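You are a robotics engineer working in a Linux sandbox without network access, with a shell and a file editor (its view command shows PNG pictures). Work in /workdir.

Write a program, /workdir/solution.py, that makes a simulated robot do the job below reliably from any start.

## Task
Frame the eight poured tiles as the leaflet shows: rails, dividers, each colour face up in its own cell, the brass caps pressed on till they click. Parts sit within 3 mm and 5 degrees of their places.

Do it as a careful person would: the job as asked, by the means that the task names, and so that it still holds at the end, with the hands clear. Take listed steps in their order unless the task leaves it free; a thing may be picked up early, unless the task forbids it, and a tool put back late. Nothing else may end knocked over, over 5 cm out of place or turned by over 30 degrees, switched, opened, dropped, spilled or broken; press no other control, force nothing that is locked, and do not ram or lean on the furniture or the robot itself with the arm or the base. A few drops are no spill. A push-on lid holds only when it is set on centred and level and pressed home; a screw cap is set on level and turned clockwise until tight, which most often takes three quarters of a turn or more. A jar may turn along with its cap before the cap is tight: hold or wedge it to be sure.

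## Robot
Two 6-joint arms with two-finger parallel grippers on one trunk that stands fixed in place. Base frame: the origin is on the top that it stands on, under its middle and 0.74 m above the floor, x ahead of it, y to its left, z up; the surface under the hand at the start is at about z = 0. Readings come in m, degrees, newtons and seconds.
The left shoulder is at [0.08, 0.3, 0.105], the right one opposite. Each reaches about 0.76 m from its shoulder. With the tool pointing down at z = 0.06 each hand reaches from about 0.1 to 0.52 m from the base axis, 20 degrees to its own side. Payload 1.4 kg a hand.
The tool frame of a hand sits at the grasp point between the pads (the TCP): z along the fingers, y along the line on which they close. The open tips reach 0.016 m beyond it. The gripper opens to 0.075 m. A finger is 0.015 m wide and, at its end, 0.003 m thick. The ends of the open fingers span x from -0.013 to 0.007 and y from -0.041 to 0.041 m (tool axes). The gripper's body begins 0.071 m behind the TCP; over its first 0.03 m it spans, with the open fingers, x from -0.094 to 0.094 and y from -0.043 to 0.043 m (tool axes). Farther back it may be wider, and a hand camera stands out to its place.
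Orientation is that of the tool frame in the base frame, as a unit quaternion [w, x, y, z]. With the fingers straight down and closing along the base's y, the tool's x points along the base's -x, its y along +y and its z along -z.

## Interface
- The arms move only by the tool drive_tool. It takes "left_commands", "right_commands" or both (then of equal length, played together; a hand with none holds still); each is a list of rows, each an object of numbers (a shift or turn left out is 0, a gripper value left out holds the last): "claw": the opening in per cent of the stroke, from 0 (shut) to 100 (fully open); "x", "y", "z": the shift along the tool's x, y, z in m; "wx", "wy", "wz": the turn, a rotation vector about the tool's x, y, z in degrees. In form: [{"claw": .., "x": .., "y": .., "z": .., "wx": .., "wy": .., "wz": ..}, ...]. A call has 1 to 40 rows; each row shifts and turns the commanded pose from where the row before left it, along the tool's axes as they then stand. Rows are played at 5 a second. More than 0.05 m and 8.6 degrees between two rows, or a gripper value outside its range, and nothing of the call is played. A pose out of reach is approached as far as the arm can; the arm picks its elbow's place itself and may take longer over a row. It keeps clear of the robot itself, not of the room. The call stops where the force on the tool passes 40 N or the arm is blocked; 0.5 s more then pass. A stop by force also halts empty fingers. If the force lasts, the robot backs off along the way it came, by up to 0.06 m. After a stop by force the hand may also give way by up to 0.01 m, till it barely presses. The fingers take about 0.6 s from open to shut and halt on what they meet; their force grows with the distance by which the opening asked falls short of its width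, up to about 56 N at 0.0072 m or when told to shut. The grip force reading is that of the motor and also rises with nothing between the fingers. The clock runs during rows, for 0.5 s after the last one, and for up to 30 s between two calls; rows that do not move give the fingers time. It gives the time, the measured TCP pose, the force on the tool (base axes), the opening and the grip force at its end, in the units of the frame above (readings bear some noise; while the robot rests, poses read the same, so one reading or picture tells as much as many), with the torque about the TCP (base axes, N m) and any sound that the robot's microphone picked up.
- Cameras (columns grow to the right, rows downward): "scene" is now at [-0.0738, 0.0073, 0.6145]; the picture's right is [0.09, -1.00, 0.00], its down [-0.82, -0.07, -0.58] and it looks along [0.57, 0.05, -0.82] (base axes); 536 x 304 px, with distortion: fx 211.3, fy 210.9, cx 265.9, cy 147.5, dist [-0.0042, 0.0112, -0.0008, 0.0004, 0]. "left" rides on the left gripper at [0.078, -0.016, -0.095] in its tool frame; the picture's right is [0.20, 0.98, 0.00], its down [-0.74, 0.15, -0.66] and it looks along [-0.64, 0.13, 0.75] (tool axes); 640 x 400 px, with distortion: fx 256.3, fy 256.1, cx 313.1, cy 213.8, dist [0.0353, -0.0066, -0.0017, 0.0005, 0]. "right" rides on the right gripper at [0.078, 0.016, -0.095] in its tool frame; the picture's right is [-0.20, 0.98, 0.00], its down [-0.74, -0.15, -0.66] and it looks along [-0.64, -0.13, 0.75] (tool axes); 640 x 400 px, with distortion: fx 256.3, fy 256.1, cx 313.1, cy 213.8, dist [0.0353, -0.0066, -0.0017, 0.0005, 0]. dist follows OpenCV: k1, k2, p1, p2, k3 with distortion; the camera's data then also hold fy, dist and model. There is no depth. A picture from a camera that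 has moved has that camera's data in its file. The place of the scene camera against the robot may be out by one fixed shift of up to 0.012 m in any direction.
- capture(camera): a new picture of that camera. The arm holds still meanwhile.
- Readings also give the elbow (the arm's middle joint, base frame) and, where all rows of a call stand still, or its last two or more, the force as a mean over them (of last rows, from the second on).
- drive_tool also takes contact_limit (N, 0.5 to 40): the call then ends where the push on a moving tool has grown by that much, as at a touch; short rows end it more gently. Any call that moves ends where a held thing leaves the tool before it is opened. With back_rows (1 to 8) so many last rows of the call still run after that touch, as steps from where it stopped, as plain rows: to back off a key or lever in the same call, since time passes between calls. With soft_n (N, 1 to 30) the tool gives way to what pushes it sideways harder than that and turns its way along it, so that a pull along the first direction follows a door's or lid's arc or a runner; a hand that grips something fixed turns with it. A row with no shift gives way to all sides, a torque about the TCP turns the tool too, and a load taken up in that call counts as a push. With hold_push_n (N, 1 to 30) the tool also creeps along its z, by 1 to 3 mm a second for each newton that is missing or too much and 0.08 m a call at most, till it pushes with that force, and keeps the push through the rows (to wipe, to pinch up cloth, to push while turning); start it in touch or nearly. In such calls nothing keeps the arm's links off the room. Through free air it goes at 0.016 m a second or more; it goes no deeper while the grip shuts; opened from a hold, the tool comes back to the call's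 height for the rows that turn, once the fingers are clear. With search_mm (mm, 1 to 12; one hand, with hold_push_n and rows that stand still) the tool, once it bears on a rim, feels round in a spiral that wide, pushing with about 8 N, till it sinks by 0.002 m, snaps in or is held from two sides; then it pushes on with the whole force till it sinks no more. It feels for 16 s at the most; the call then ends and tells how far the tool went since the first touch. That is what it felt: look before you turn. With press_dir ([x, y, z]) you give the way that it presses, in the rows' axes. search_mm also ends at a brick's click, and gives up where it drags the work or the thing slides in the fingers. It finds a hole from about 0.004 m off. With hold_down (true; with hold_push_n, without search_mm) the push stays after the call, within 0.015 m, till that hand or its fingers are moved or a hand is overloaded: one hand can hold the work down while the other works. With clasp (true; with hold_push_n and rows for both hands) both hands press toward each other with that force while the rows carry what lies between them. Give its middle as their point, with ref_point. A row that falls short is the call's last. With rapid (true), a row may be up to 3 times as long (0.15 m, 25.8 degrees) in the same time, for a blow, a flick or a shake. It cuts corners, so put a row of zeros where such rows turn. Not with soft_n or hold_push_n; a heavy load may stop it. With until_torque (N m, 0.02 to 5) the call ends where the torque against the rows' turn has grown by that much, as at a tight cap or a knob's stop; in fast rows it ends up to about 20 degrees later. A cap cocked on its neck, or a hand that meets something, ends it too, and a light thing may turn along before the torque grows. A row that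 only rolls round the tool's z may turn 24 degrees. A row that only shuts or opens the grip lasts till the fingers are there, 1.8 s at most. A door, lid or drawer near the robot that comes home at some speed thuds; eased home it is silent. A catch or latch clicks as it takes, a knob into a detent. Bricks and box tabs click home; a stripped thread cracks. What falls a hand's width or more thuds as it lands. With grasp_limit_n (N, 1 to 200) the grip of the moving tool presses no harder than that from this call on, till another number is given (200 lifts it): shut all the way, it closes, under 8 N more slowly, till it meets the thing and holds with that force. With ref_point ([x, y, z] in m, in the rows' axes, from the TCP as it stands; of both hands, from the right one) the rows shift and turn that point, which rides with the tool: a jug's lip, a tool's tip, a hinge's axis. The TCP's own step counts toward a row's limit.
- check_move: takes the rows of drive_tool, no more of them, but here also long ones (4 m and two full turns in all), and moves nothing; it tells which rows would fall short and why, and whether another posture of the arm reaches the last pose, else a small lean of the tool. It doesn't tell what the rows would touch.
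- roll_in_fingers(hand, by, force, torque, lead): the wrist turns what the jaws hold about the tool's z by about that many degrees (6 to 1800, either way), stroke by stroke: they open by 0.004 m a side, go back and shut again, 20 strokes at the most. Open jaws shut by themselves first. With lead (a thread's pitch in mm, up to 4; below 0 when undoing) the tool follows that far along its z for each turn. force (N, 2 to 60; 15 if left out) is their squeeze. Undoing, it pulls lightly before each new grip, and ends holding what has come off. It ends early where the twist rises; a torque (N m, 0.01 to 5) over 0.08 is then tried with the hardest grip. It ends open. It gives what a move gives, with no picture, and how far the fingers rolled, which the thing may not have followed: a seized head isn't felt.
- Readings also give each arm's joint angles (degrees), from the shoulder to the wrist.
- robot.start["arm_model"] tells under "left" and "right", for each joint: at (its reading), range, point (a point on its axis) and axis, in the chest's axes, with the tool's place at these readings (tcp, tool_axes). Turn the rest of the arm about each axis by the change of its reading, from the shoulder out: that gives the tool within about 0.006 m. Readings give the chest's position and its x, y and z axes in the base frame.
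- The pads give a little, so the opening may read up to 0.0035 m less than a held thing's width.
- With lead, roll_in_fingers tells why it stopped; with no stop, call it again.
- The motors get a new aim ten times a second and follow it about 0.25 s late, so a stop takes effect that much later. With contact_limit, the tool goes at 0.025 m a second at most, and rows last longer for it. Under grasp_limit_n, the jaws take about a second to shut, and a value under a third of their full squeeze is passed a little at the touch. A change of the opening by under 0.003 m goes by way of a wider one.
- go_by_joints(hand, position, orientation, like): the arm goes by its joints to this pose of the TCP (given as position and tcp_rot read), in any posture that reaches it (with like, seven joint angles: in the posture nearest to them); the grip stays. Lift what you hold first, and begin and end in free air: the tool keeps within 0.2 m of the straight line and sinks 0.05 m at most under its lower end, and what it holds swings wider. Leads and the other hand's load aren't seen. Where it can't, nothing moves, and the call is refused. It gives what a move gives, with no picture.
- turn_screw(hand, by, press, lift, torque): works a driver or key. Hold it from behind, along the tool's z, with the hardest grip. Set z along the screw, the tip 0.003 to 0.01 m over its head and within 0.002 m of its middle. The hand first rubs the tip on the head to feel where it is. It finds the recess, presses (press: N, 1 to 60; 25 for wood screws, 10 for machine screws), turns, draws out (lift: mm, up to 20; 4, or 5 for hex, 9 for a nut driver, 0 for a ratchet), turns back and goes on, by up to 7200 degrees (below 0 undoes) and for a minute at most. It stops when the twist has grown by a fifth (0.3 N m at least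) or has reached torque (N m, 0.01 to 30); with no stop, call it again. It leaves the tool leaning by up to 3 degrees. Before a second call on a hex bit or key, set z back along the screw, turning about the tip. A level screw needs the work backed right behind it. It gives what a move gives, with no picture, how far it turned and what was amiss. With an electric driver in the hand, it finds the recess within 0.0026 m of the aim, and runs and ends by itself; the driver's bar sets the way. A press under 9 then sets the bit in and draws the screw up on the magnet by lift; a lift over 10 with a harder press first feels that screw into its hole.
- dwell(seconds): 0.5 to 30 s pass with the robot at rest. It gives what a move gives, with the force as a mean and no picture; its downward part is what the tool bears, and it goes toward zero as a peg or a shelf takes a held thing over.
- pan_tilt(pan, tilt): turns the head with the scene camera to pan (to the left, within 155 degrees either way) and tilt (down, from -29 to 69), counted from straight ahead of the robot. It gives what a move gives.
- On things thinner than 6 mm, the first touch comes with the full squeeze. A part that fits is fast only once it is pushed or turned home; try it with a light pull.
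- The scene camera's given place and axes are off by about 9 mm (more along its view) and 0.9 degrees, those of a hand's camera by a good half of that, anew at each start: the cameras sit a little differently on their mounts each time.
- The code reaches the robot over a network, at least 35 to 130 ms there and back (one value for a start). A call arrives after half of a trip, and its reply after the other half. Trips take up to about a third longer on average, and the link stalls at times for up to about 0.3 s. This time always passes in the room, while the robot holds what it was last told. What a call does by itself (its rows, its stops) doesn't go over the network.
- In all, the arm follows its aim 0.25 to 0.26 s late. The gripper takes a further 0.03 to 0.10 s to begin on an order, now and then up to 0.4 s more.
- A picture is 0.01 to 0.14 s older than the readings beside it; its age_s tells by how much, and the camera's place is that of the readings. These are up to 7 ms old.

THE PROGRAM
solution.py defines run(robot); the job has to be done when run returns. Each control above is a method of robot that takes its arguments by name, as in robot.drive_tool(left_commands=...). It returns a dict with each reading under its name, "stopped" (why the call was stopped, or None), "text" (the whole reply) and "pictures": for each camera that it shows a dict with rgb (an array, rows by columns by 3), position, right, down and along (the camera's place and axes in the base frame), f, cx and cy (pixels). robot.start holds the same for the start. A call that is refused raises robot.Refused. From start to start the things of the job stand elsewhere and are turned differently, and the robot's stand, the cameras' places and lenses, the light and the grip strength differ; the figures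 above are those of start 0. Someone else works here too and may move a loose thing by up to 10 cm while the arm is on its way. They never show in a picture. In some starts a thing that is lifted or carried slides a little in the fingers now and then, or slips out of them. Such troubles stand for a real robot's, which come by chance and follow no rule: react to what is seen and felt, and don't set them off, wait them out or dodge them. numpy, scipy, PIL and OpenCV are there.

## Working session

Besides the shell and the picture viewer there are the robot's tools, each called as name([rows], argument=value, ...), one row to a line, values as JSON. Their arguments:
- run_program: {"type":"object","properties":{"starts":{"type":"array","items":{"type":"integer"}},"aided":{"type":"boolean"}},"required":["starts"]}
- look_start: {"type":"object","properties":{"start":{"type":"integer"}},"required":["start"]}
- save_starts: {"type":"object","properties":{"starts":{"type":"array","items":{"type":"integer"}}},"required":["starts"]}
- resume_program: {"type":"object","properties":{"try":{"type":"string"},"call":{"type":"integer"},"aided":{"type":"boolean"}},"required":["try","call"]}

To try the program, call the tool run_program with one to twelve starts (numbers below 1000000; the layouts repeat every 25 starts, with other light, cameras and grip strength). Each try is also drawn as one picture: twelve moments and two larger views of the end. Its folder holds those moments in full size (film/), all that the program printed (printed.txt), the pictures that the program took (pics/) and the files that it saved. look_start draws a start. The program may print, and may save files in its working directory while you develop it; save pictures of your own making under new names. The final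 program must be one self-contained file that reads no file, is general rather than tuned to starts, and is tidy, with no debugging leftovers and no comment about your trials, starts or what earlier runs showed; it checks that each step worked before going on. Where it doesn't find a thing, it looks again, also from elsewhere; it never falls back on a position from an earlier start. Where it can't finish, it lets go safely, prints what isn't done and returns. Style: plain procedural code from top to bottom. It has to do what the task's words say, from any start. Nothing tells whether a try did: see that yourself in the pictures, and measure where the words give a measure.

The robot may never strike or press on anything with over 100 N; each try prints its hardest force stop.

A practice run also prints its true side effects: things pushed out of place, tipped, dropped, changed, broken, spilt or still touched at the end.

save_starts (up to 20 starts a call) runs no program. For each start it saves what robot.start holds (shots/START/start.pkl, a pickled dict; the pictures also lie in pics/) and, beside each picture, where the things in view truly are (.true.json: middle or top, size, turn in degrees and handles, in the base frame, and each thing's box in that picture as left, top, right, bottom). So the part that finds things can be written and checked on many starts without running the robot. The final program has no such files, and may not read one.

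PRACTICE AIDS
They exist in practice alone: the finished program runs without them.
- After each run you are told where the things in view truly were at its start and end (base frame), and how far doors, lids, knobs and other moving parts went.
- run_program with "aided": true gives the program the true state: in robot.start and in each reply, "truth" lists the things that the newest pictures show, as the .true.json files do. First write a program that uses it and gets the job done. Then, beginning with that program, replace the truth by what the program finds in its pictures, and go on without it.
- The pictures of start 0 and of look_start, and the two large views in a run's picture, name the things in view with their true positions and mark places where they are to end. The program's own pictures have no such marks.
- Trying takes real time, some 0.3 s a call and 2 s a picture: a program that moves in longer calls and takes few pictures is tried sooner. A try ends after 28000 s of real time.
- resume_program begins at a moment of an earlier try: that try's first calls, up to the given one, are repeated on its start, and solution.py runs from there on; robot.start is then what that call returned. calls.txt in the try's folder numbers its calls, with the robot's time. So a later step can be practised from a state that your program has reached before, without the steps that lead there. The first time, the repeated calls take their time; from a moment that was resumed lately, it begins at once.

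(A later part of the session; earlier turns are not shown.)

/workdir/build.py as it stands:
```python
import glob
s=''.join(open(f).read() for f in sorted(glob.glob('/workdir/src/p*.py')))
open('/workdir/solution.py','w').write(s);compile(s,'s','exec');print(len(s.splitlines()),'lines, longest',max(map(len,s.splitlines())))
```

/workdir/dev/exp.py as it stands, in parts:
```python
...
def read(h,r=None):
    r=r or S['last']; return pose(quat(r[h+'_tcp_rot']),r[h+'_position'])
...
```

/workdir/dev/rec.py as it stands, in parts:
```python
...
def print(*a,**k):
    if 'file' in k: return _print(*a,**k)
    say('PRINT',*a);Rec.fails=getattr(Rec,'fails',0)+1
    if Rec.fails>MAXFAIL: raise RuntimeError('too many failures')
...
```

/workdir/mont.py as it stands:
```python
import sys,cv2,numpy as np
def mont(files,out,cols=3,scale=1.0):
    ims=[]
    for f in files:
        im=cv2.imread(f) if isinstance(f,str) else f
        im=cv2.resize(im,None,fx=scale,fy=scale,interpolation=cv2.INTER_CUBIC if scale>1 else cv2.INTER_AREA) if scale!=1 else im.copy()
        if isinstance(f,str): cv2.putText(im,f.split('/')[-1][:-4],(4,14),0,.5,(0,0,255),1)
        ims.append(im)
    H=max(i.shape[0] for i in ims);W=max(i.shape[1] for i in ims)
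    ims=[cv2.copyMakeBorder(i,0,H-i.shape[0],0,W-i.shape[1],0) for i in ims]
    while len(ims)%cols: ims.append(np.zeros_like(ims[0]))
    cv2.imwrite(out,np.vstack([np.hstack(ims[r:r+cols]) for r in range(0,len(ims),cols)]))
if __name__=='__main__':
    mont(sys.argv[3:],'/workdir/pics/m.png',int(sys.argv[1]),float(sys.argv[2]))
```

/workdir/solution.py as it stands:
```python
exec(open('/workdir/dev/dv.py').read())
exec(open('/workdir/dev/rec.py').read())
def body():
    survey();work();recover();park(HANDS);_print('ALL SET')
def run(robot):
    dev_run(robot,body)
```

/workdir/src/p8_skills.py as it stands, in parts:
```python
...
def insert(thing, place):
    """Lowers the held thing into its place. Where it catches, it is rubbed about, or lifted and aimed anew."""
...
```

```bash
cd /workdir; cat src/p8*
```

```text
# ---------------------------------------------------------------- picking

def corners_of(kind):
    return HALF[kind] * [(x, y, -1) for x in (-1, 1) for y in (-1, 1)]


def is_seen(thing):
    return thing["samples"] >= 4 and thing["agreement"] > 0.4 and thing["ends"] > 0.3


def is_gripped(hand, kind):
    narrowest = HALF["cap"][2] if kind == "cap" + STANCES[1] else HALF[kind][1]
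    return 2 * narrowest - 3.5 * MM < opening_of(hand) < 2 * HALF[kind][1] + 2.5 * MM


def slant_of(thing, frame):
    """How far the tool at this pose is turned from lying square on a bar."""
    return np.arcsin(min(abs(frame[:3, 1] @ thing["pose"][:3, 0]), 0.8)) if is_bar(thing["kind"]) else 0.0


def working_opening(thing, frame):
    """How far the fingers may open around a thing with the tool at this pose."""
    narrow = least_opening(thing["kind"], slant_of(thing, frame))
    balls = hand_balls(narrow)
    near = (distance_to(obstacles(thing)[2:], apply(frame, balls[:, :3])) - balls[:, 3]).min()
    return narrow + 2 * np.clip((near - FINGER_GAP) / 2, 0, 3 * MM)


def lower(hand, goal, pace, force):
    """Lowers the tool to a pose, or till it touches. Friction may pass for a touch, so it goes on while it sinks."""
    for attempt in range(4):
        height = tool_pose(hand)[2, 3]
        glide(hand, goal, pace, contact_limit=force + attempt)
        if tool_pose(hand)[2, 3] < goal[2, 3] + 1.5 * MM or attempt and tool_pose(hand)[2, 3] > height - MM:
            return


def go_over(thing, plan):
    goal = thing["pose"] @ plan["grasp"]
    set_claw(plan["hand"], least_opening(thing["kind"], slant_of(thing, goal)) + 0.017)
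    travel(plan["hand"], above(plan["hand"], goal, 0.05))
    loosen(thing["slot"], spread((1, 1, 0), (0, 0, 1)))
    take_stock(look(plan["hand"]))


def approach(thing, place, away=None):
    """Goes over a thing with a plan that still fits after a close look, and gives that plan; None if there is none."""
    hands = HANDS
    for _ in range(4):
        plan, before = choose_plan(thing, place, hands, away), thing["pose"]
        if np.isinf(plan["cost"]) and hands != HANDS:
            plan = choose_plan(thing, place, HANDS, away)
        if np.isinf(plan["cost"]):
            hands = HANDS
            peer_at(before[:3, 3])
        else:
            hands = (plan["hand"],)
            go_over(thing, plan)
            if not is_seen(thing):
                thing["state"] = "lost"
            elif thing["state"] == "loose" and is_near(before, thing["pose"], 4, 4):
                return plan
        if thing["state"] == "lost":
            raise Failed(f"the {thing['kind']} is not where it was")
    return None


def pinched(kind, frame, opening):
    """A thing's pose in the tool's frame once the fingers have shut. They square it up, unless they halt too far apart."""
    across = max((frame @ twins(kind))[:, :3, 1], key=lambda axis: abs(axis[1]))
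    squared = opening < 2 * HALF[kind][1] and (upright(kind) != "cap" or kind == "cap")
    axis = np.cross(across * np.sign(across[1]), Y) * squared
    pivot = apply(frame, apply(inverse(frame), TIPS) * X * is_bar(kind))[0]
    spin = turn(axis / np.sinc(np.arcsin(np.linalg.norm(axis)) / np.pi))
    return pose(pivot * (1, 0, 1), spin) @ shifted(frame, -pivot)


def grip(thing, plan):
    """Goes down from over a thing and shuts the fingers on it."""
    hand, kind = plan["hand"], thing["kind"]
    lift = HALF[kind][2] - apply(plan["grasp"], FINGER_BALLS[:2, :3])[:, 2].min() + 6 * MM
    set_claw(hand, working_opening(thing, thing["pose"] @ plan["grasp"]))
    follow(hand, [above(hand, thing["pose"] @ pose(Z * lift) @ plan["grasp"], 0)], 0.5)
    look(hand)
    if not is_seen(thing):
        thing["state"] = "lost"
        raise Failed(f"the {kind} is not under the fingers")
    goal, thing["touched"] = thing["pose"] @ plan["grasp"], True
    glide(hand, true_chain(world[hand], above(hand, thing["pose"] @ pose(Z * (lift - 3 * MM)) @ plan["grasp"], 0))[0])
    lower(hand, goal, 0.1, 12)
    if not is_near(tool_pose(hand), goal, (4, 4, 3), 3):
        raise Failed(f"the fingers did not get down around the {kind}")
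    frame, slant = inverse(tool_pose(hand)) @ thing["pose"], slant_of(thing, goal)
    set_claw(hand, 0)
    if not is_gripped(hand, kind):
        thing["state"] = "lost"
        raise Failed(f"the fingers missed the {kind}")
    thing.update(state=hand, pose=pinched(kind, frame, opening_of(hand)), as_gripped=frame, gripped_at=goal,
                 lean=abs(frame[1, 2]) / DEG, usual=0.95, asides=0, finds=[])
    forget(thing["slot"], spread(0.05, 0.05))
    loosen_grip(thing, spread((0.6 + 4 * slant, 0.3, 0.5), 0.55 + 0.15 * thing["lean"]))


def check_load(hand):
    """Looks how the held thing sits in the fingers, since it may have slid. The fingers hide most of a cap."""
    thing = held_by(hand)
    if not is_gripped(hand, thing["kind"]):
        raise Failed(f"the {thing['kind']} slipped out")
    is_cap = upright(thing["kind"]) == "cap"
    along, down = (0.2, 0.2) if is_cap else (0.6, 0.2) if is_bar(thing["kind"]) else (0.6, 0.6)
    loosen_grip(thing, spread((along, 0.05, down), (0.05, 0.6, 0.05)))
    view = look(hand)
    if not is_cap:
        if thing["agreement"] < max(thing["usual"] - 0.12, 0.55) or not is_seen(thing):
            askew = 0.45 + 0.4 * thing["lean"]
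            refit(view, thing, grip_doubt(thing, spread((4, 0.3, 3), (askew, 7, askew))))
        thing["usual"] = thing["agreement"]
        if thing["agreement"] < 0.35:
            raise Failed(f"the {thing['kind']} is not seen in the fingers")


# ---------------------------------------------------------------- setting down

def let_go(hand):
    thing = held_by(hand)
    thing.update(pose=pose_of(thing), state="loose")
    set_claw(hand, working_opening(thing, tool_pose(hand)))
    rise(hand, 0.04)


def draw_back(hand):
    """Draws the open fingers out lengthwise; nearly level if they lean so far that a thing may lie on the lower one."""
    tool = tool_pose(hand)
    glide(hand, shifted(tool, -0.02 * tool[:3, 2] * (1, 1, 0.2 if abs(tool[2, 1]) > 0.6 else 1)), 0.1)


def put_down(hand, spot_pose, path):
    """Takes the tool along a path that ends with the held thing on a free spot. A tumbled thing is then sought anew."""
    thing = held_by(hand)
    thing["moves"] += 1
    travel(hand, above(hand, path[0], 0.025))
    look(hand)
    for number, frame in enumerate(path[:-1]):
        glide(hand, frame, contact_limit=25)
        if number == 0:
            set_claw(hand, 0, 10)
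    lower(hand, shifted(path[-1], -7 * MM * Z), 0.1, 7)
    if thing["kind"] in PARTS:
        let_go(hand)
        lay(thing, flat_pose(*thing["pose"][:2, 3], spot_pose[2, 3], yaw_of(thing["pose"])), 3, 3)
    else:
        thing.update(pose=spot_pose, state="lost")
        set_claw(hand, max(opening_of(hand), 2 * HALF[thing["kind"]][1] - MM) + 4.5 * MM)
        draw_back(hand)
        rise(hand, 0.04)


def set_aside(hand):
    """Lays the held thing on the nearest free spot, or else back where it was. It is looked at anew afterwards."""
    thing = held_by(hand)
    goals = (free_spots(thing)[:, None] @ twins(thing["kind"])).reshape(-1, 4, 4) @ inverse(thing["pose"])
    costs = strain(hand, goals, least_opening(thing["kind"]), 0.012, obstacles(thing))
    costs += 10 * np.linalg.norm(goals[:, :3, 3] - tool_pose(hand)[:3, 3], axis=1)
    thing["asides"] += 1
    goal = goals[costs.argmin()] if np.isfinite(costs).any() and thing["asides"] % 2 else thing["gripped_at"]
    put_down(hand, resting_pose(thing["kind"], goal @ thing["pose"]), goal[None])
    thing["state"] = "lost"


def target_of(thing, place):
    """Where a thing belongs. The parts that it has to fit between count as they really sit."""
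    goal = world["board"]["pose"] @ place
    shifts, weights = np.zeros(3), np.full(3, 1e-6)
    for other in standing(thing)[2:]:
        touching = distance_to([other], apply(goal, np.vstack([spine(thing["kind"]), HALF[thing["kind"]] * (X, -X, Y, -Y)])))
        if other["state"] == "set" and other["kind"] not in TILES + ("cap",) and touching.min() < 4 * MM:
            own = inverse(world["board"]["pose"] @ other["place"])
            error = apply(other["pose"] @ own, goal[None, :3, 3])[0] - goal[:3, 3]
            binds = np.abs(other["pose"][:3, 1]) + 4 * (thing["kind"] == "short divider" and other["kind"] == "long divider")
            shifts, weights = shifts + error * binds, weights + binds
    if thing["kind"].endswith("rail") or thing["kind"] == "cap":
        return goal
    return shifted(goal, shifts / weights * (1, 1, 0))


def miss_of(thing, frame):
    """How far the lower corners of a thing are from those of a pose."""
    return apply(pose_of(thing), corners_of(thing["kind"])) - apply(frame, corners_of(thing["kind"]))


def tool_for(thing, place, shift):
    """The tool's pose at which the held thing is this far from its place."""
    return shifted(target_of(thing, place), shift) @ inverse(thing["pose"])


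def sink(thing, place, goal, force):
    """Lowers the tool toward a pose, and gives the heights of the held thing's corners over its seat."""
    lower(thing["state"], goal, 0.06, force)
    jolt_board()
    loosen_grip(thing, spread((0.3, 0, 0.3), (0, 1.5, 0)))
    check_load(thing["state"])
    return miss_of(thing, target_of(thing, place))[:, 2]


def over_seat(thing, place, depth):
    """The pose straight below the tool at which the held thing would be this far under its seat."""
    return shifted(tool_pose(thing["state"]), -Z * (miss_of(thing, target_of(thing, place))[:, 2].mean() + depth))


def wiggle(thing, place, size):
    """Rubs the held thing round its place in growing circles, bearing down lightly, so that it finds the way in."""
    hand, shares = thing["state"], np.linspace(0, 1, 37)
    middle = tool_for(thing, place, Z * miss_of(thing, target_of(thing, place))[:, 2].mean())
    circles = size * (0.45 + 0.55 * shares) * np.exp(2j * np.pi * (3 * shares + world["random"].random()))
    depths = 1 + 0.8 * shares if thing["kind"].endswith("rail") else 1.5 + 2 * shares
    shifts = np.c_[circles.real, circles.imag, -depths * MM]
    trace(hand, shifted(middle, np.vstack([shifts, shifts[-1] * Z])), 0.05, contact_limit=20)


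def away_from_middle(place):
    return world["board"]["pose"][:3, :3] @ np.sign(place[:3, 3] * (1, 1, 0))


def ease(thing, place):
    """Frees a short rail that has caught on a long one: unloaded, it is drawn outward and toward its lower end."""
    middle = tool_for(thing, place, Z * miss_of(thing, target_of(thing, place))[:, 2].mean())
    along = pose_of(thing)[:3, 0]
    way = 6 * MM * (away_from_middle(place) - np.clip(40 * along[2], -0.7, 0.7) * along * (1, 1, 0))
    trace(thing["state"], shifted(middle, np.array([2 * MM * Z, way + 2 * MM * Z, way - 5 * MM * Z])), 0.05, contact_limit=20)


def press(thing, place):
    """Presses a cap down, harder each time. Tells whether it has clicked or is seen to be home."""
    clicks = world["clicks"]
    for force in (14, 20, 28):
        glide(thing["state"], over_seat(thing, place, 0.02), 0.05, contact_limit=force)
        if world["clicks"] > clicks:
            return True
    return (np.abs(pose_of(thing) - target_of(thing, place))[:3, 3] < np.array([2.5, 2.5, 0.8]) * MM).all()


def hover(thing, place, shift):
    """Brings the held thing this far from its place. The joints' friction may leave it short, so it tries again."""
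    hand = thing["state"]
    for _ in range(3):
        glide(hand, tool_for(thing, place, shift))
        if is_near(tool_pose(hand), tool_for(thing, place, shift), (1.2, 1.2, 2.5), 1):
            break
    check_load(hand)


def is_in(kind, heights, attempt):
    """Whether the heights of a held thing's corners over its seat tell that it has gone in."""
    slack = 1.5 * MM if kind.startswith("short") else 3.5 * MM
    return max(heights.mean(), heights.max() - slack) < (4.5 if kind == "cap" else 2.5 + 0.15 * attempt) * MM


def off_line(place):
    """How far the long divider is from the board's middle line where a short one is to cross it."""
    crossing = (world["board"]["pose"] @ place)[None, :3, 3]
    return abs(apply(inverse(world["long divider"]["pose"]), crossing)[0, 1])


def check_turn(thing, place):
    """Fails if the held thing has turned so far in the fingers that the hand has no room to set it in its place."""
    if not is_near(thing["pose"], thing["as_gripped"], 50, 10) and np.isinf(strain(
            thing["state"], tool_for(thing, place, 2 * MM * Z)[None], least_opening(thing["kind"]), 0, obstacles(thing))):
        raise Failed(f"the {thing['kind']} has turned in the fingers")


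def insert(thing, place):
    """Lowers the held thing into its place. Where it catches, it is rubbed about, or lifted and aimed anew."""
    hand, kind, clicks = thing["state"], thing["kind"], world["clicks"]
    entry, bias = (ENTRY[kind] + 3) * MM, np.zeros(3)
    check_turn(thing, place)
    travel(hand, above(hand, tool_for(thing, place, bias), entry + 0.011))
    check_load(hand)
    for attempt in range(8):
        check_turn(thing, place)
        hover(thing, place, bias + Z * entry)
        heights, last = sink(thing, place, tool_for(thing, place, bias - 3 * MM * Z), 6 + attempt), np.inf
        bias -= 0.5 * np.clip(miss_of(thing, target_of(thing, place)).mean(0), -3 * MM, 3 * MM) * (1, 1, 0)
        # Rubbing shoves the loose dividers about, so a tile is aimed anew a few times first.
        while not is_in(kind, heights, attempt) and heights.mean() < last - 1.5 * MM and (attempt > 3 or kind not in TILES):
            last = heights.mean()
            if kind == "short rail" and heights.max() < 9 * MM and attempt % 2 == 0:
                ease(thing, place)
            else:
                wiggle(thing, place, (3 + 2 * kind.endswith("rail") + 0.2 * attempt) * MM)
            heights = sink(thing, place, over_seat(thing, place, 3 * MM), 6 + attempt)
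        if world["clicks"] > clicks and kind == "cap":
            return
        if is_in(kind, heights, attempt) and (kind != "cap" or press(thing, place)):
            return
        rise(hand, max(entry - heights.min(), 2 * MM), 0.15)
        if kind == "short divider" and off_line(place) > 1.4 * MM:
            raise Failed("the long divider has shifted")
    world[hand]["awkward"].append(tool_pose(hand))
    raise Failed(f"the {kind} does not go in")


def off_centre(thing, place):
    """How far a tile is from the middle of its play, or the long divider's notches are from the middle line."""
    frame = inverse(world["board"]["pose"] @ place) @ pose_of(thing)
    if thing["kind"] in TILES:
        return max(np.linalg.norm(frame[:2, 3]), 0.036 * abs(frame[1, 0]))
    return np.abs(apply(frame, np.outer((-0.064, 0.064), X))[:, 1]).max()


def centre(thing, place):
    """Nudges the held thing to the middle of its play."""
    for attempt in range(20):
        if off_centre(thing, place) < ((1.2 if thing["kind"] in TILES else 0.4) + 0.02 * attempt) * MM:
            return
        glide(thing["state"], shifted(world["board"]["pose"] @ place, Z * MM) @ inverse(thing["pose"]))
        jolt_board()
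        check_load(thing["state"])


def adjust(thing):
    """Takes hold of a part in the frame and centres it without lifting it out."""
    place = thing["place"]
    plan = make_plan(thing, place)
    if np.isfinite(plan["cost"]):
        go_over(thing, plan)
        grip(thing, plan)
        try:
            check_load(plan["hand"])
            centre(thing, place)
        finally:
            let_go(plan["hand"])
            sits_well(plan["hand"], thing, place)


def set_in(thing, plan):
    """Sets the held thing in its place. A rail is pushed outward on its pegs, to leave room for the dividers."""
    hand, place, kind = plan["hand"], plan["place"], thing["kind"]
    insert(thing, place)
    if kind.endswith("rail"):
        glide(hand, shifted(tool_pose(hand), 3.5 * MM * away_from_middle(place)))
        jolt_board()
    if kind == "long divider":
        centre(thing, place)
    let_go(hand)
    if not sits_well(hand, thing, place):
        raise Failed(f"the {kind} does not sit right")


def sits_well(hand, thing, place):
    """Looks whether a thing lies in its place, and notes it as set if so. A bar is looked at from the side."""
    tie(thing, place, world["board"], spread((0.7, 0.7, 0.2), (0.2, 0.1, 0.03 / HALF[thing["kind"]][0])))
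    thing["place"] = place
    set_claw(hand, STROKE)
    if HALF[thing["kind"]][0] > 0.05:
        joints = view_over(hand, thing["pose"][:3, 3], 0.11, np.outer((1, -1), thing["pose"][:3, 1]))
        if joints is not None:
            travel(hand, joints)
    view = take_stock(look(hand))
    if thing["kind"] != "cap":
        if not is_seen(thing) or thing["worse half"] < 0.6:
            refit(view, thing, np.diag(spread(3, (3, 0.3 / HALF[thing["kind"]][0], 2)) ** 2), 4 * MM)
        misses = np.abs(miss_of(thing, world["board"]["pose"] @ place))
        if not is_seen(thing) or misses[:, 2].max() > 2.5 * MM or misses.mean(0).max() > 2.8 * MM:
            thing["state"] = "loose"
    return thing["state"] == "set"
```

```bash
cd /workdir; cat src/p3*
```

```text
# ---------------------------------------------------------------- the filter

KINDS = ["nest", "board"] + ["long rail"] * 2 + ["short rail"] * 2 + ["cap"] * 4 + ["long divider"]
KINDS += ["short divider"] * 3 + list(TILES)
VIEW_SPREAD = spread(0.12, 0.05)
BOARD_PLAY = spread((0.45, 0.45, 0.05), (0.02, 0.02, 0.15))
# How far a part in the frame may be moved by a touch.
TIGHT_PLAY = spread((0.2, 0.2, 0), (0, 0, 0.1))
LOOSE_PLAY = spread((0.35, 0.35, 0), (0, 0, 0.7))
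LOOSE_PARTS = TILES + ("short divider",)
UNSEEN = {"samples": 0, "agreement": 0.0, "worse half": 0.0, "ends": 0.0}
world = {}


def set_up(robot):
    """Everything that the program knows lives in world; each arm, thing and the head own a slot in the filter."""
    start = robot.start
    world.update(robot=robot, reply=start, clicks=0, random=np.random.default_rng(0), head={"errors": np.zeros(6)},
                 bare=np.zeros(MAP_SIZE, np.uint8), room=np.full(MAP_SIZE, -1.0), fixtures=[])
    world["things"] = [dict(UNSEEN, kind=kind, state="lost", pose=np.eye(4), touched=False, moves=0, finds=[])
                       for kind in KINDS]
    world.update({kind: world["things"][KINDS.index(kind)] for kind in ("nest", "board", "long divider")})
    for hand in HANDS:
        arm = world[hand] = make_arm(start, hand)
        arm["joints"] = arm["aim"] = arm["rest joints"] = arm["at"]
        arm["nominal mount"] = arm["mount"] = inverse(arm["tool"]) @ given_pose(start["pictures"][hand])
    spreads = []
    for owner, own in [(world[hand], ERROR_SPREAD) for hand in HANDS] + [(world["head"], spread((7, 7, 14), 0.6))] + [
            (thing, spread(1, 1)) for thing in world["things"]]:
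        owner["slot"] = np.arange(len(own)) + len(spreads)
        spreads += list(own)
    world["doubt"] = np.diag(np.square(spreads))


def forget(slot, spreads):
    world["doubt"][slot, :] = world["doubt"][:, slot] = 0
    loosen(slot, spreads)


def loosen(slot, spreads):
    world["doubt"][slot, slot] += spreads ** 2


def grip_doubt(thing, spreads):
    """Doubt of a held thing that may have moved by so much about the point where it is pinched, in the tool's axes."""
    link = carry_over(inverse(thing["pose"]) @ pose(TIPS[0]))
    return link * spreads ** 2 @ link.T


def loosen_grip(thing, spreads):
    world["doubt"][np.ix_(thing["slot"], thing["slot"])] += grip_doubt(thing, spreads)


def lay(thing, frame, shift=4.0, angle=4.0):
    """Notes that a thing lies flat at about this pose."""
    thing.update(state="loose", pose=flat_pose(*frame[:3, 3], yaw_of(frame)))
    forget(thing["slot"], spread((shift, shift, 0.05), (0.03, 0.03, angle)))


def tie(thing, frame, anchor, spreads):
    """Notes that a thing sits at this pose on another, give or take so much."""
    thing.update(state="set", pose=anchor["pose"] @ frame)
    link, doubt = carry_over(inverse(frame)), world["doubt"]
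    doubt[thing["slot"]] = link @ doubt[anchor["slot"]]
    doubt[:, thing["slot"]] = doubt[:, anchor["slot"]] @ link.T
    loosen(thing["slot"], spreads)


def jolt_board():
    """The board may have moved within the little play of its nest, and what is set on it moves along."""
    board, links = world["board"], np.zeros((len(world["doubt"]), 6))
    for thing in world["things"][1:]:
        if thing["state"] == "set":
            links[thing["slot"]] = carry_over(inverse(thing["pose"]) @ board["pose"]) * (1, 1, 0, 0, 0, 1)
            loosen(thing["slot"], (LOOSE_PLAY if thing["kind"] in LOOSE_PARTS else TIGHT_PLAY) * (thing is not board))
    shift_estimate(0.4 * links @ gap(np.eye(4), inverse(board["pose"]) @ world["nest"]["pose"]))
    kept = np.eye(len(links))
    kept[:, board["slot"]] -= 0.4 * links
    world["doubt"] = kept @ world["doubt"] @ kept.T + 0.64 * links * BOARD_PLAY ** 2 @ links.T


def shift_estimate(change):
    for owner in (world["left"], world["right"], world["head"]):
        owner["errors"] = owner["errors"] + change[owner["slot"]]
    for thing in world["things"]:
        thing["pose"] = thing["pose"] @ step(change[thing["slot"]])


def age_rest(arm, joints):
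    """The part of an arm's error that varies with place is forgotten as the arm travels."""
    way = gap(chain(arm, arm["rest joints"])[0], chain(arm, joints)[0])
    kept = np.exp(-np.linalg.norm(way / spread(150, 45)) - 0.02)
    rest = arm["slot"][-6:]
    arm["errors"] = np.r_[arm["errors"][:-6], arm["errors"][-6:] * kept]
    arm["rest joints"] = joints
    world["doubt"][rest, :] *= kept
    world["doubt"][:, rest] *= kept
    loosen(rest, REST_SPREAD * np.sqrt(1 - kept ** 2))
    loosen(arm["slot"], ERROR_SPREAD * 0.004)


def camera_pose(view):
    if view["camera"] == "scene":
        return view["given"] @ step(world["head"]["errors"])
    arm = world[view["camera"]]
    return true_chain(arm, view["joints"])[0] @ arm["mount"]


def camera_effects(view):
    """Step of the camera, in its own axes, for each number in the filter."""
    effects = np.zeros((6, len(world["doubt"])))
    if view["camera"] == "scene":
        effects[:, world["head"]["slot"]] = np.eye(6)
    else:
        arm = world[view["camera"]]
        effects[:, arm["slot"]] = carry_over(inverse(arm["mount"])) @ error_effects(arm, view["joints"])
    return effects


def hand_masks(view):
    if view["camera"] == "scene":
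        return []
    tool = inverse(world[view["camera"]]["mount"])
    return [(FINGER_MASKS[side], tool @ pose(Y * side * view["opening"] / 2), None) for side in (-1, 1)] + [
        (PALM_MASK, tool, None)]


def bodies_in(view):
    """What should show in a view. The pose of a held thing is kept in the frame of its tool."""
    outer, bodies = inverse(camera_pose(view)), []
    for thing in world["things"]:
        if thing["state"] == view["camera"]:
            bodies.append((SHAPES[thing["kind"]], inverse(world[thing["state"]]["mount"]) @ thing["pose"], thing))
        elif thing["state"] in ("loose", "set"):
            frame = outer @ thing["pose"]
            reach = 0.7 if view["camera"] != "scene" else 2
            if -0.1 < frame[2, 3] and np.linalg.norm(frame[:3, 3]) < reach:
                bodies.append((SHAPES[thing["kind"]], frame, thing))
    fixtures = [(SHAPES[fixture["kind"]], outer @ fixture["pose"], False) for fixture in world["fixtures"]]
    return bodies + fixtures + hand_masks(view)


def scene_of(view):
    return view, inverse(camera_pose(view)), bodies_in(view)


def tint(colours):
    """Colours in a space where distance tells how unlike they are."""
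    logs = np.log(np.asarray(colours, np.float32) + 15)
    return logs @ np.array([[0.23, 2, 0], [0.23, -2, 2], [0.23, 0, -2]], np.float32)


def aim_roughly(view):
    """Searches the camera poses that the filter allows for the one whose colours agree best with the picture."""
    height, width = view["image"].shape[:2]
    grid = np.stack(np.meshgrid(np.arange(0, width, 4), np.arange(0, height, 4)), -1)
    rays, bodies = to_rays(view, grid), bodies_in(view)
    depth, colours, owners = cast(rays, bodies)
    riding = np.array([use is None or use and use["state"] in HANDS for _, _, use in bodies] + [False])[owners]
    telling = np.array([bool(use) for _, _, use in bodies] + [False])[owners] & ~riding
    telling &= np.linalg.norm(tint(colours) - tint(TABLE), axis=1) > 0.35
    chosen = world["random"].permutation(np.flatnonzero(telling))[:500]
    effects = camera_effects(view)
    allowed = effects @ world["doubt"] @ effects.T
    if len(chosen) < 20:
        return np.zeros(len(world["doubt"]))
    points, wanted = np.c_[rays[chosen], np.ones(len(chosen))] * depth[chosen, None], tint(colours[chosen])
    image = tint(cv2.GaussianBlur(view["image"], (0, 0), 1.5))
    image[cv2.resize(riding.reshape(grid.shape[:2]).astype(np.uint8), (width, height)) > 0] = 0
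    mean, cloud = np.zeros(6), allowed * 1.5
    for _ in range(10):
        tries = world["random"].multivariate_normal(mean, cloud, 500, method="cholesky")
        seen = sample(image, project(view, apply(inverse(step(tries)), points)))
        best = tries[np.argsort(-np.exp(-((seen - wanted) ** 2).sum(-1) / 0.15).sum(1))[:35]]
        mean, cloud = best.mean(0), np.cov(best.T) * 1.2 + cloud * 0.15
    return world["doubt"] @ effects.T @ np.linalg.solve(allowed, mean)


def fit_edges(view, change, things):
    """Moves the estimate till the edges of these things meet. Notes how well each agrees, and gives the new doubt."""
    doubt, effects, wanted = world["doubt"], camera_effects(view), [id(thing) for thing in things]
    shift_estimate(change)
    for thing in world["things"]:
        thing.update(UNSEEN)
    for reach, scale in stages_for(view):
        bodies = [(shape, frame, use and id(use) in wanted and use) for shape, frame, use in bodies_in(view)]
        samples, misses, likeness = match_edges(view, bodies, reach, scale)
        numbers = np.unique(samples[:, 5]).astype(int)
        if not len(numbers):
            return doubt
        links, slopes = np.zeros((len(numbers), 6, len(doubt))), np.zeros((len(samples), len(numbers), 6))
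        members = samples[:, 5] == numbers[:, None]
        for i, number in enumerate(numbers):
            _, frame, thing = bodies[number]
            links[i] = -carry_over(inverse(frame)) @ effects * (thing["state"] not in HANDS)
            links[i, :, thing["slot"]] += np.eye(6)
            slopes[members[i], i] = edge_slopes(view, samples[members[i]], frame)
        crosswise = is_crosswise(slopes.sum(1))
        links, slopes = links.reshape(-1, len(doubt)), slopes.reshape(len(samples), -1)
        allowed = links @ doubt @ links.T + np.diag(np.tile(VIEW_SPREAD, len(numbers)) ** 2)
        whole, left = misses + slopes @ (links @ change), misses
        sizes, trusted = tolerances(view, samples), np.ones(len(samples), bool)
        for width in np.geomspace(reach, 0.5 * scale + 0.1 * reach, 8):
            weighted = weigh(samples, slopes, likeness * trusted, left / (width * sizes), scale)
            blend = np.linalg.inv(np.eye(len(allowed)) + weighted @ slopes @ allowed)
            pull = blend @ weighted @ whole
            left = whole - slopes @ (allowed @ pull)
            agreeing = (likeness > 0.45) & (np.abs(left) < sizes)
            shares = (members & agreeing).sum(1) / members.sum(1)
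            trusted = (shares > 0.4) @ members if reach <= 3 and width < 1.2 else trusted
        shift_estimate(doubt @ (links.T @ pull) - change)
        change = doubt @ (links.T @ pull)
    for number, own in zip(numbers, members):
        ahead = apply(inverse(bodies[number][1]), samples[:, :3])[:, 0] > 0
        *halves, ends = [(agreeing[own & part].sum() + 2) / ((own & part).sum() + 3) for part in (ahead, ~ahead, crosswise)]
        bodies[number][2].update({"samples": own.sum(), "agreement": agreeing[own].mean(), "worse half": min(halves),
                                  "ends": ends})
    gain = links @ doubt
    doubt = doubt - gain.T @ blend @ weighted @ slopes @ gain
    return (doubt + doubt.T) / 2


def stages_for(view):
    """How far to seek edges, and how much to blur, in pixels, from coarse to fine."""
    return ((5, 1), (3, 1)) if view["camera"] == "scene" else ((16, 3), (10, 2), (5, 1), (3, 1))


def may_be_hidden(view, thing):
    """Whether something tall may stand between a hand's camera and a distant loose thing."""
    if view["camera"] == "scene" or thing["state"] != "loose":
        return False
    sight = np.linspace(camera_pose(view)[:3, 3], thing["pose"][:3, 3], 20)
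    return np.linalg.norm(sight[-1] - sight[0]) > 0.22 and tall_distance(sight).min() < 0


def snapshot():
    return world["doubt"].copy(), [(owner, dict(owner)) for owner in [world[name] for name in HANDS + ("head",)] + world["things"]]


def restore(saved):
    world["doubt"] = saved[0].copy()
    for owner, old in saved[1]:
        owner.update(old)


def study(view):
    """Corrects the filter with a picture. Tells whether the picture could be matched with what is known."""
    before = snapshot()
    things = [thing for thing in world["things"] if not may_be_hidden(view, thing)]
    effects, doubt = camera_effects(view), world["doubt"]
    blur = np.sqrt(np.diag(effects @ doubt @ effects.T) @ [25, 25, 10, 1, 1, 0.5]) * view["f"]
    for attempt in range(int(blur > 8), 3):
        new_doubt = fit_edges(view, aim_roughly(view) if attempt else np.zeros(len(doubt)), things)
        marks = np.array([(thing["samples"], thing["agreement"]) for thing in things if thing["state"] not in HANDS])
        view["agreement"] = marks.prod(1).sum() / max(marks[:, 0].sum(), 1)
        if view["agreement"] > 0.55 or marks[:, 0].sum() < 15 and not attempt:
            world["doubt"] = new_doubt
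            return True
        restore(before)
    world["doubt"] = fit_edges(view, np.zeros(len(doubt)), [thing for thing in things if thing["state"] in HANDS])
    return False


def refit(view, thing, doubt, lift=0.0):
    """Seeks a thing within this doubt from many starts, and moves it if it clearly fits better there."""
    outer = inverse(world[thing["state"]]["mount"] if thing["state"] in HANDS else camera_pose(view))
    shape, others = SHAPES[thing["kind"]], [body for body in bodies_in(view) if body[2] is not thing]
    shifts = world["random"].multivariate_normal(np.r_[Z * lift, 0, 0, 0], doubt, 30, method="cholesky")
    starts, before = thing["pose"] @ step(shifts), snapshot()
    needed = max(min(thing["agreement"] + 0.18, (thing["agreement"] + 1) / 2), 0.5)
    for stages, kept in ((((9, 1), (4, 1)), 4), (((6, 1), (3, 1), (3, 1)), 1)):
        fits = [fit_alone([(view, outer, others)], shape, start, doubt / 6, stages) for start in starts]
        fits.sort(key=lambda fit: -fit[1] * fit[2] / (fit[1] + 3))
        starts = [fit[0] for fit in fits[:kept]]
    frame, samples, agreement = fits[0][:3]
    if samples * agreement > needed * max(samples, thing["samples"]):
        thing["pose"] = frame
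        forget(thing["slot"], spread(0.05, 0.05))
        world["doubt"][np.ix_(thing["slot"], thing["slot"])] += doubt / 16
        study(view)
        if thing["agreement"] < needed:
            restore(before)


def evenly_lit(view):
    """The picture, scaled smoothly so that the table and the board have their own colours all over it."""
    image = view["rgb"].astype(np.float32)
    height, width = image.shape[:2]
    x, y = np.meshgrid(np.linspace(-1, 1, width), np.linspace(-height / width, height / width, height))
    terms = np.dstack([np.ones_like(x), x, y, x * x, x * y, y * y])
    rays = to_rays(view, np.stack(np.meshgrid(np.arange(0, width, 6), np.arange(0, height, 6)), -1))
    _, colours, owners = cast(rays, bodies_in(view))
    camera = camera_pose(view)
    ways = np.c_[rays, np.ones(len(rays))] @ camera[:3, :3].T
    ground = camera[:2, 3] + ways[:, :2] * camera[2, 3] / np.maximum(-ways[:, 2:], 1e-3)
    table = (np.abs(ground - (0.35, world["nest"]["pose"][1, 3])) < (0.35, 0.5)).all(1)
    table &= (room_at(ground) > 0) | (not world["bare"].any())
    plain = (owners < 0) & table | (colours == COLOURS["wood"]).all(1)
    some = image[::6, ::6].reshape(-1, 3)
    ratios = np.log((some + 1) / colours)
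    plain &= (np.ptp(ratios, axis=1) < 0.3) & (ratios.mean(1) > -0.7)
    if plain.sum() < 40:
        return image
    ratios, rows = ratios[plain], terms[::6, ::6].reshape(-1, 6)[plain]
    field = np.vstack([np.median(ratios, axis=0), np.zeros((5, 3))])
    for scatter in (0.2, 0.15, 0.1, 0.07, 0.07):
        weighted = rows.T / (1 + ((ratios - rows @ field) ** 2).sum(1) / scatter ** 2) ** 2
        field = np.linalg.solve(weighted @ rows + np.diag([0, 1, 1, 2, 2, 2]), weighted @ ratios)
    light = terms @ field
    bounded = np.clip(light.mean(2, keepdims=True), *np.percentile((rows @ field).mean(1), (1, 99)))
    return image / np.exp(bounded + np.median(rows @ field - (rows @ field).mean(1, keepdims=True), axis=0)).astype(np.float32)


def make_view(camera, picture):
    view = dict(picture, camera=camera, given=given_pose(picture))
    if camera != "scene":
        arm = world[camera]
        view["opening"] = world["reply"][camera + "_opening"]
        view["joints"] = solve(arm, view["given"] @ inverse(arm["nominal mount"]), arm["joints"], chain)[0]
        age_rest(arm, view["joints"])
    view["image"] = evenly_lit(view)
    view["clear"] = clear_of_arms(view) if camera == "scene" else np.ones(view["image"].shape[:2], np.uint8)
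    return view
```

```bash
cd /workdir; cp -r src dev/src_040; python3 build.py; cp solution.py dev/built_040.py; for s in 281 284 288 283; do echo == $s; grep FINAL runs/040_start$s/log.txt | cut -c1-150; done; cat dev/rec.py | head -120
```

```text
2318 lines, longest 131
== 281
[662 834s] FINAL [2.0, 0.8, 1.9, 2.2, 1.7, 2.1, 1.7, 1.5, 1.2, 2.5, 2.4, 2.0, 1.4, 2.0, 0.8, 1.2, 0.6, 1.4, 0.9, 2.1]
== 284
[730 894s] FINAL [1.7, 0.8, 1.5, 2.2, 2.0, 2.3, 2.5, 2.3, 1.8, 1.7, 1.9, 2.5, 0.7, 2.0, 1.2, 2.0, 1.2, 0.6, 1.1, 1.9]
== 288
[686 897s] FINAL [1.8, 0.8, 0.8, 2.1, 1.2, 1.8, 1.8, 1.6, 0.4, 0.9, 0.3, 0.5, 1.3, 1.9, 2.1, 0.2, 1.6, 1.0, 0.9, 2.0]
== 283
[588 839s] FINAL [0.5, 1.2, 1.4, 0.5, 0.4, 0.2, 1.1, 1.1, 0.7, 1.7, 1.1, 1.3, 1.3, 2.1, 1.9, 1.8, 0.7, 0.9, 1.4, 1.7]
# development wrapper: logs calls, draws overlays, saves the state for resuming
import pickle,copy,traceback,functools
LOG=open('log.txt','w');RAW=open('raw.pkl','wb')
def say(*a):
    print(f"[{Rec.n} {world['reply'].get('clock',0):.0f}s]",*a,file=LOG,flush=True)
class Rec:
    n=0;truth=[]
    def __init__(s,robot): s.r=robot;s.start=robot.start;s.Refused=robot.Refused
    def __getattr__(s,name):
        def f(**k):
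            Rec.n+=1;r=getattr(s.r,name)(**k)
            if name!='capture': pickle.dump((Rec.n,name,k,{a:b for a,b in r.items() if a not in('pictures','truth','text')},{h:world[h]['aim'] for h in HANDS if h in world},sys._getframe(3).f_code.co_name,sys._getframe(5).f_code.co_name),RAW);RAW.flush()
            if name=='capture': Rec.truth=r.get('truth') or []
            if name=='drive_tool':
                h='left' if 'left_commands' in k else 'right';R=k[h+'_commands'];o={a:b for a,b in k.items() if 'commands' not in a and a!='press_dir'}
                extra={a:b for a,b in r.items() if not a.startswith(('left_','right_','chest','head','text','truth','pictures','clock','stopped in','stops so')) and b and 'allow' not in a}
                if 'changed by as much' in extra.get('stopped',''): extra['stopped']='TOUCH'
                if o or extra or VERBOSE: say('drive',h[0],len(R),f"{np.linalg.norm([sum(x.get(c,0) for x in R) for c in 'xyz'])*1000:.1f}",*o.values(),'F',r[h+'_contact_force'],'op',r[h+'_opening'],extra or '')
            return r
        return f
VERBOSE=False
def save_state(tag):
    pickle.dump((Rec.n,{k:v for k,v in world.items() if k!='robot'}),open(f'state_{Rec.n:04d}_{tag}.pkl','wb'))
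def errs(th):
    T=[t for t in Rec.truth if kind_of(t['name'])==upright(th['kind'])]
    if not T or th['state']=='lost': return ''
    P=pose_of(th);t=min(T,key=lambda t:np.linalg.norm(P[:3,3]-t['centre']));s=symmetry(th['kind'])/DEG
    return f"true z {t['centre'][2]*1000:.0f} t{t['tilt']}"
_study=study
def study(view):
    pickle.dump(({'truth':Rec.truth,**{k:v for k,v in view.items() if k not in('image','chances')}},{k:v for k,v in world.items() if k not in('robot','bare','room','reply')}),open(f'view_{Rec.n:04d}.pkl','wb'))
    H=[t for t in world['things'] if t['state']==view['camera']];P0=H and H[0]['pose'];C0=camera_pose(view)
    ok=_study(view)
    bad=[f"{t['kind']}:{t['samples']}:{t['agreement']:.2f}" for t in world['things'] if t['state']!='lost' and t.get('samples',0)>15 and t['agreement']<.5]
    s=f"cam {np.linalg.norm(gap(C0,camera_pose(view))[:3])*1000:.1f}"
    if H:
        t=H[0];s+=f" held {t['samples']}:{t['agreement']:.2f}:{t['ends']:.2f} slid {np.round(gap(P0,t['pose'])/spread(1,1),1)[[0,2,4]]}"
        if CUR.get('place') is not None:
            g=gap(target_of(t,CUR['place']),pose_of(t))/spread(1,1)
            if np.abs(g[:2]).max()<20: s+=f" off {np.round(g,1)} {errs(t)}"
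    say('study',view['camera'][0],'' if ok else 'UNMATCHED',f"{view['agreement']:.2f}",s,bad or '')
    cv2.imwrite(f"v{Rec.n:04d}.jpg",draw(view,1 if view['camera']!='scene' else 2),[cv2.IMWRITE_JPEG_QUALITY,90])
    return ok
CUR={}
def hook(name,before=None,after=None):
    f=globals()[name]
    def g(*a,**k):
        if before: before(*a,**k)
        r=f(*a,**k)
        if after: after(r,*a,**k)
        return r
    globals()[name]=g
hook('bring',lambda kind,place:(CUR.clear(),say('=== BRING',kind,place[:2,3]*1000),save_state('bring')))
hook('choose_plan',after=lambda p,t,*a:say('plan',t['kind'],np.round(t['pose'][:2,3]*1000),desc(p),np.round(p['spot'][:3,3]*1000) if 'spot' in p else ''))
hook('set_in',lambda t,p:(CUR.update(place=p['place']),world.update(cur=(t,p)),save_state('set')))
hook('sits_well',after=lambda r,h,t,p:say('SITS',r,t['samples'],round(t['agreement'],2),round(t['worse half'],2),round(t['ends'],2),np.round(gap(world['board']['pose']@p,t['pose'])/spread(1,1),1),errs(t)))
hook('refit',lambda v,t,*n:CUR.update(P=t['pose'],a=t['agreement']),lambda r,v,t,*n:say('REFIT',t['kind'],round(CUR['a'],2),round(t['agreement'],2),np.round(gap(CUR['P'],t['pose'])/spread(1,1),1)))
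hook('pinched',lambda k,f,o:say('pinch',np.round(f[:3,3]*1000,1),'op',[opening_of(h) for h in HANDS]))
hook('wiggle',lambda t,p,s:say('WIGGLE',round(s*1000,1)))
hook('adjust',lambda t:(CUR.update(place=t['place']),say('ADJUST',t['kind'],round(off_centre(t,t['place'])*1000,1))))
hook('look_over',after=lambda r:say('FINAL',[round(float(np.linalg.norm((inverse(world['board']['pose']@t['place'])@t['pose'])[:2,3])*1000),1) for t in standing()[2:] if 'place' in t]))
hook('make_room',lambda t,p:say('MAKEROOM',t['kind']))
hook('peer_at',lambda p:say('PEER',p*1000))
hook('search',lambda t:say('SEARCH',t['kind'],t['pose'][:3,3]*1000))
def _exam(r,t,f):
    T=[x for x in Rec.truth if kind_of(x['name'])==upright(t['kind'])];T=sorted(T,key=lambda x:np.linalg.norm(f[:3,3]-x['centre']))[:1]
    say('EXAMINED',r,t['kind'],np.round(t['pose'][:3,3]*1000),'tilt',round(np.degrees(np.arccos(min(1,t['pose'][2,2])))),'from',np.round(f[:2,3]*1000),[(x['centre'],x['yaw'],x['tilt']) for x in T])
hook('examine',lambda t,f:(world.update(cur=(t,f)),save_state('exam')),_exam)
hook('put_down',lambda h,s,p:say('PUT',held_by(h)['kind'],len(p),np.round(s[:3,3]*1000)))
MAXFAIL=8
def dev_run(robot,body,state=None):
    t0=time.time();robot=Rec(robot)
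    try:
        if state:
            Rec.n,w=pickle.load(open(state,'rb'));world.update(w,robot=robot);world.setdefault('clicks',0)
            for h in HANDS: world[h].setdefault('awkward',[])
            for t in world['things']: t.setdefault('ends',1)
        else: set_up(robot)
        body()
    except Exception:
        say(traceback.format_exc());_print(traceback.format_exc()[-150:])
    save_state('end');say('real',time.time()-t0)
_print=print
def print(*a,**k):
    if 'file' in k: return _print(*a,**k)
    say('PRINT',*a);Rec.fails=getattr(Rec,'fails',0)+1
    if Rec.fails>MAXFAIL: raise RuntimeError('too many failures')
def layout_of(start):
    P=np.array([t['centre'] for t in start['truth']]);best=[]
    for n in range(25):
        j=json.load(open(f'/workdir/shots/{n}/pics/000_scene.true.json'));j=j if isinstance(j,list) else j['things']
        Q=np.array([t['centre'] for t in j]);best.append((np.linalg.norm(P[:,None]-Q,axis=2).min(1)<.004).sum())
    return int(np.argmax(best))
hook('ease',lambda t,p:say('EASE',np.round(miss_of(t,target_of(t,p))[:,2]*1000,1)))
```

```bash
cd /workdir; cat judge.py; ls runs/040_start281 | head -20; ls runs/040_start281 | wc -l; du -sh runs; df -h /workdir | tail -1
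```

```text
# judge.py < text of "truly, at the end" lines
import re,sys,numpy as np
def judge(line):
    T=[(n.strip(),np.array(eval(p))*1000,float(a)) for n,p,a in re.findall(r'([a-z ]+) middle (\[.*?\]), turned (-?[\d.]+)',line)]
    R=[p for n,p,a in T if 'rail' in n];c=np.mean(R,0);out=[]
    cells=dict(zip("teal gold cream green blue purple pink red".split(),[(x,y) for x in (32,-32) for y in (96,32,-32,-96)]))
    for n,p,a in T:
        if 'tile' in n: out.append(np.linalg.norm(p[:2]-c[:2]-cells[n.split()[0]]))
    return np.round(out,1)
for l in sys.stdin: print(judge(l))
calls.txt
film
film.png
log.txt
pics
printed.txt
raw.pkl
solution.py
state_0028_bring.pkl
state_0039_set.pkl
state_0057_bring.pkl
state_0069_set.pkl
state_0087_bring.pkl
state_0098_set.pkl
state_0115_bring.pkl
state_0127_set.pkl
state_0140_bring.pkl
state_0151_set.pkl
state_0179_bring.pkl
state_0191_set.pkl
467
6.6G	runs
/dev/vda        252G  8.2G   73G  11% /
```

```bash
cd /workdir; cat dev/dv.py | head -60; cat > /tmp/fin.py <<'E'
import sys,glob,pickle
sys.path.insert(0,'/workdir')
exec(open('/workdir/dev/dv.py').read())
for s in range(281,293):
    d=f'/workdir/runs/040_start{s}'
    v=sorted(glob.glob(d+'/view_*.pkl'))[-2:]
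    T={}
    for f in v:
        a,w=pickle.load(open(f,'rb'))
        if s==281: print([(t['name'],t['centre'],t['yaw']) for t in a['truth']])
    break
E
export OPENBLAS_NUM_THREADS=1; python3 /tmp/fin.py
```

```text
import pickle,sys,time,glob,os
for f in sorted(glob.glob('/workdir/src/p*.py')): exec(compile(open(f).read(),f,'exec'))
sys.path.insert(0,'/workdir')
from mont import mont
np.set_printoptions(precision=2,suppress=True,linewidth=220)
class Fake:
    def __init__(s,start): s.start=start
def kind_of(n): return {'corner cap':'cap','long frame rail':'long rail','short frame rail':'short rail'}.get(n,n.split()[0] if 'poured tile' in n else n)
def draw(view,sc=2,pts=True):
    im=cv2.resize(view['rgb'][...,::-1],None,fx=sc,fy=sc,interpolation=cv2.INTER_CUBIC);B=bodies_in(view)
    S,off,q=match_edges(view,B,3,1)
    for u,g in zip(project(view,S[:,:3]),(q>.45)&(np.abs(off)<1.2)): cv2.circle(im,tuple(np.round(((u+.5)*sc-.5)*8).astype(int)),8 if sc>1 else 6,(0,200,0) if g else (255,0,255),-1,cv2.LINE_AA,3)
    return im
def ortho(view,z=.008,res=.002,img=None,x=(-.02,.74),y=(.85,-.65)):
    xs,ys=np.meshgrid(np.arange(x[1],x[0],-res),np.arange(y[0],y[1],-res),indexing='ij')
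    P=np.stack([xs,ys,xs*0+z],-1);return sample(view['image'] if img is None else img,project(view,apply(inverse(camera_pose(view)),P)))
def use_truth(truths,sh=.5,an=.5):
    for t in {tuple(t['centre']):t for L in truths for t in L}.values():
        th=[a for a in world['things'] if a['kind']==kind_of(t['name']) and a['state']=='lost']
        if th: lay(th[0],flat_pose(*t['centre'],t['yaw']*DEG),sh,an);th[0]['t']=t
def labels(v):
    chance_of(v,'table');C=dict(COLOURS,table=(200,200,200),other=(0,0,0),white=(255,255,255),grey=(0,255,255),cream=(255,255,0),brass=(255,0,255))
    return (sum(c[...,None]*np.array(C[k]) for k,c in v['chances'].items() if k in C)*(.5+.5*v['clear'][...,None])).astype(np.uint8)[...,::-1]
def desc(p):
    if not np.isfinite(p['cost']): return 'NONE'
    g=p['grasp'];z=g[:3,2];x=g[:3,0];y=g[:3,1]
    return f"{p['hand'][0]}{'R' if 'spot' in p else ''} c{p['cost']:.1f} p{np.degrees(np.arcsin(-x[2])):.0f}"+(f" r{np.degrees(np.arcsin(y[2])):.0f}" if abs(y[2])>.01 else '')+(f" s{np.degrees(np.arcsin(y[0])):.0f}" if .05<abs(y[0])<.9 else '')+f" h{apply(g,TIPS)[0,0]*1000:.0f}"
def mapimg():
    im=np.dstack([(np.clip(world['room']*2000+128,0,255)).astype(np.uint8)]*3);im[world['room']<0,2]=200
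    for a in standing(): cv2.polylines(im,[footprint(a,MAP_CORNER,0)],True,(255,0,0))
    y=int((world['nest']['pose'][1,3]+1.2)/CELL);return im[50:500,y-320:y+320][::-1,::-1].copy()
def why(t,hand,rough=False,lift=.012):
    k=t['kind'];tools,costs=grasps(k,rough);F=(t['pose']@twins(k)@tools[:,None]).reshape(-1,4,4)
    j,room=solve(world[hand],np.stack([F,shifted(F,Z*lift)]));c=clearances(hand,j[0],hand_balls(2*(HALF[k][1]+FINGER_GAP)),obstacles(t))
    room=room.min(0)/DEG;ok=room>1.5
    print(k,hand,t['pose'][:2,3]*1000,'ik ok',ok.sum(),'best room',room.max().round(1),*([f'near {c[1][ok].max()*1000:.1f} around {c[2][ok].max()*1000:.1f}'] if ok.any() else []))
import json
def load_pic(f):
    j=json.load(open(f[:-4]+'.json'));j['rgb']=cv2.imread(f)[...,::-1].copy();return j
def freefit(view,bodies,n=1,firm=spread(8,3),stages=((10,2),(6,1),(4,1),(3,1),(3,1)),w=2):
    # the first n bodies move together (step in the camera's frame)
    off=np.zeros(6);Fm=np.diag(firm**-2.);c=pose(bodies[0][1][:3,3])
    for reach,scale in stages:
        M=c@step(off)@inverse(c);B=[(s,M@f,u) for s,f,u in bodies[:n]]+[(s,f,None) for s,f,u in bodies[n:]]
        S,m,q=match_edges(view,B,reach,scale);sl=edge_slopes(view,S,c);ch=np.zeros(6)
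        for width in np.geomspace(reach,w,6):
            W=sl.T*edge_weights(q,m-sl@ch,width,scale);ch=np.linalg.solve(W@sl+Fm,W@m-Fm@off)
        off=off+ch
    return c@step(off)@inverse(c),S,m-sl@ch,q,B

def load_view(f):
    v,w=pickle.load(open(f,'rb'));world.update(w)
    fix_old()
    if 'fixtures' not in w: world['fixtures']=[]
    for h in HANDS: world[h].setdefault('awkward',[])
    d=os.path.dirname(f);n=int(f[-8:-4]);S=sorted(glob.glob(d+'/state_*'));S=[x for x in S if int(x.split('state_')[1][:4])<=n][-1:] or S[:1]
    world['long divider']=world['things'][10];w=pickle.load(open(S[0],'rb'))[1];world.update(bare=w['bare'],room=w['room'],reply=w['reply'])
    v['image']=evenly_lit(v);return v
def fix_old():
    world.setdefault('fixtures',[])
[('long frame rail', [0.294, 0.026, 0.019], -90.0), ('short frame rail', [0.363, 0.159, 0.019], -180.0), ('long frame rail', [0.433, 0.026, 0.019], 90.0), ('short frame rail', [0.364, -0.108, 0.019], 0.0), ('long divider', [0.363, 0.026, 0.018], 90.0), ('short divider', [0.363, 0.027, 0.018], -180.0), ('short divider', [0.363, 0.09, 0.018], 1.0), ('short divider', [0.363, -0.038, 0.018], 0.0), ('teal poured tile', [0.395, 0.122, 0.023], -90.0), ('gold poured tile', [0.395, 0.059, 0.023], -180.0), ('cream poured tile', [0.394, -0.006, 0.023], 0.0), ('green poured tile', [0.394, -0.071, 0.023], -180.0), ('blue poured tile', [0.329, 0.122, 0.023], 0.0), ('purple poured tile', [0.33, 0.058, 0.023], 0.0), ('pink poured tile', [0.33, -0.006, 0.023], 90.0), ('red poured tile', [0.331, -0.071, 0.023], -90.0)]
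[('long frame rail', [0.294, 0.026, 0.019], -90.0), ('short frame rail', [0.363, 0.159, 0.019], -180.0), ('long frame rail', [0.433, 0.026, 0.019], 90.0), ('short frame rail', [0.364, -0.108, 0.019], 0.0), ('long divider', [0.363, 0.026, 0.018], 90.0), ('short divider', [0.363, 0.027, 0.018], -180.0), ('short divider', [0.363, 0.09, 0.018], 1.0), ('short divider', [0.363, -0.038, 0.018], 0.0), ('teal poured tile', [0.395, 0.122, 0.023], -90.0), ('gold poured tile', [0.395, 0.059, 0.023], -180.0), ('cream poured tile', [0.394, -0.006, 0.023], 0.0), ('green poured tile', [0.394, -0.071, 0.023], -180.0), ('blue poured tile', [0.329, 0.122, 0.023], 0.0), ('purple poured tile', [0.33, 0.058, 0.023], 0.0), ('pink poured tile', [0.33, -0.006, 0.023], 90.0), ('red poured tile', [0.331, -0.071, 0.023], -90.0)]
```

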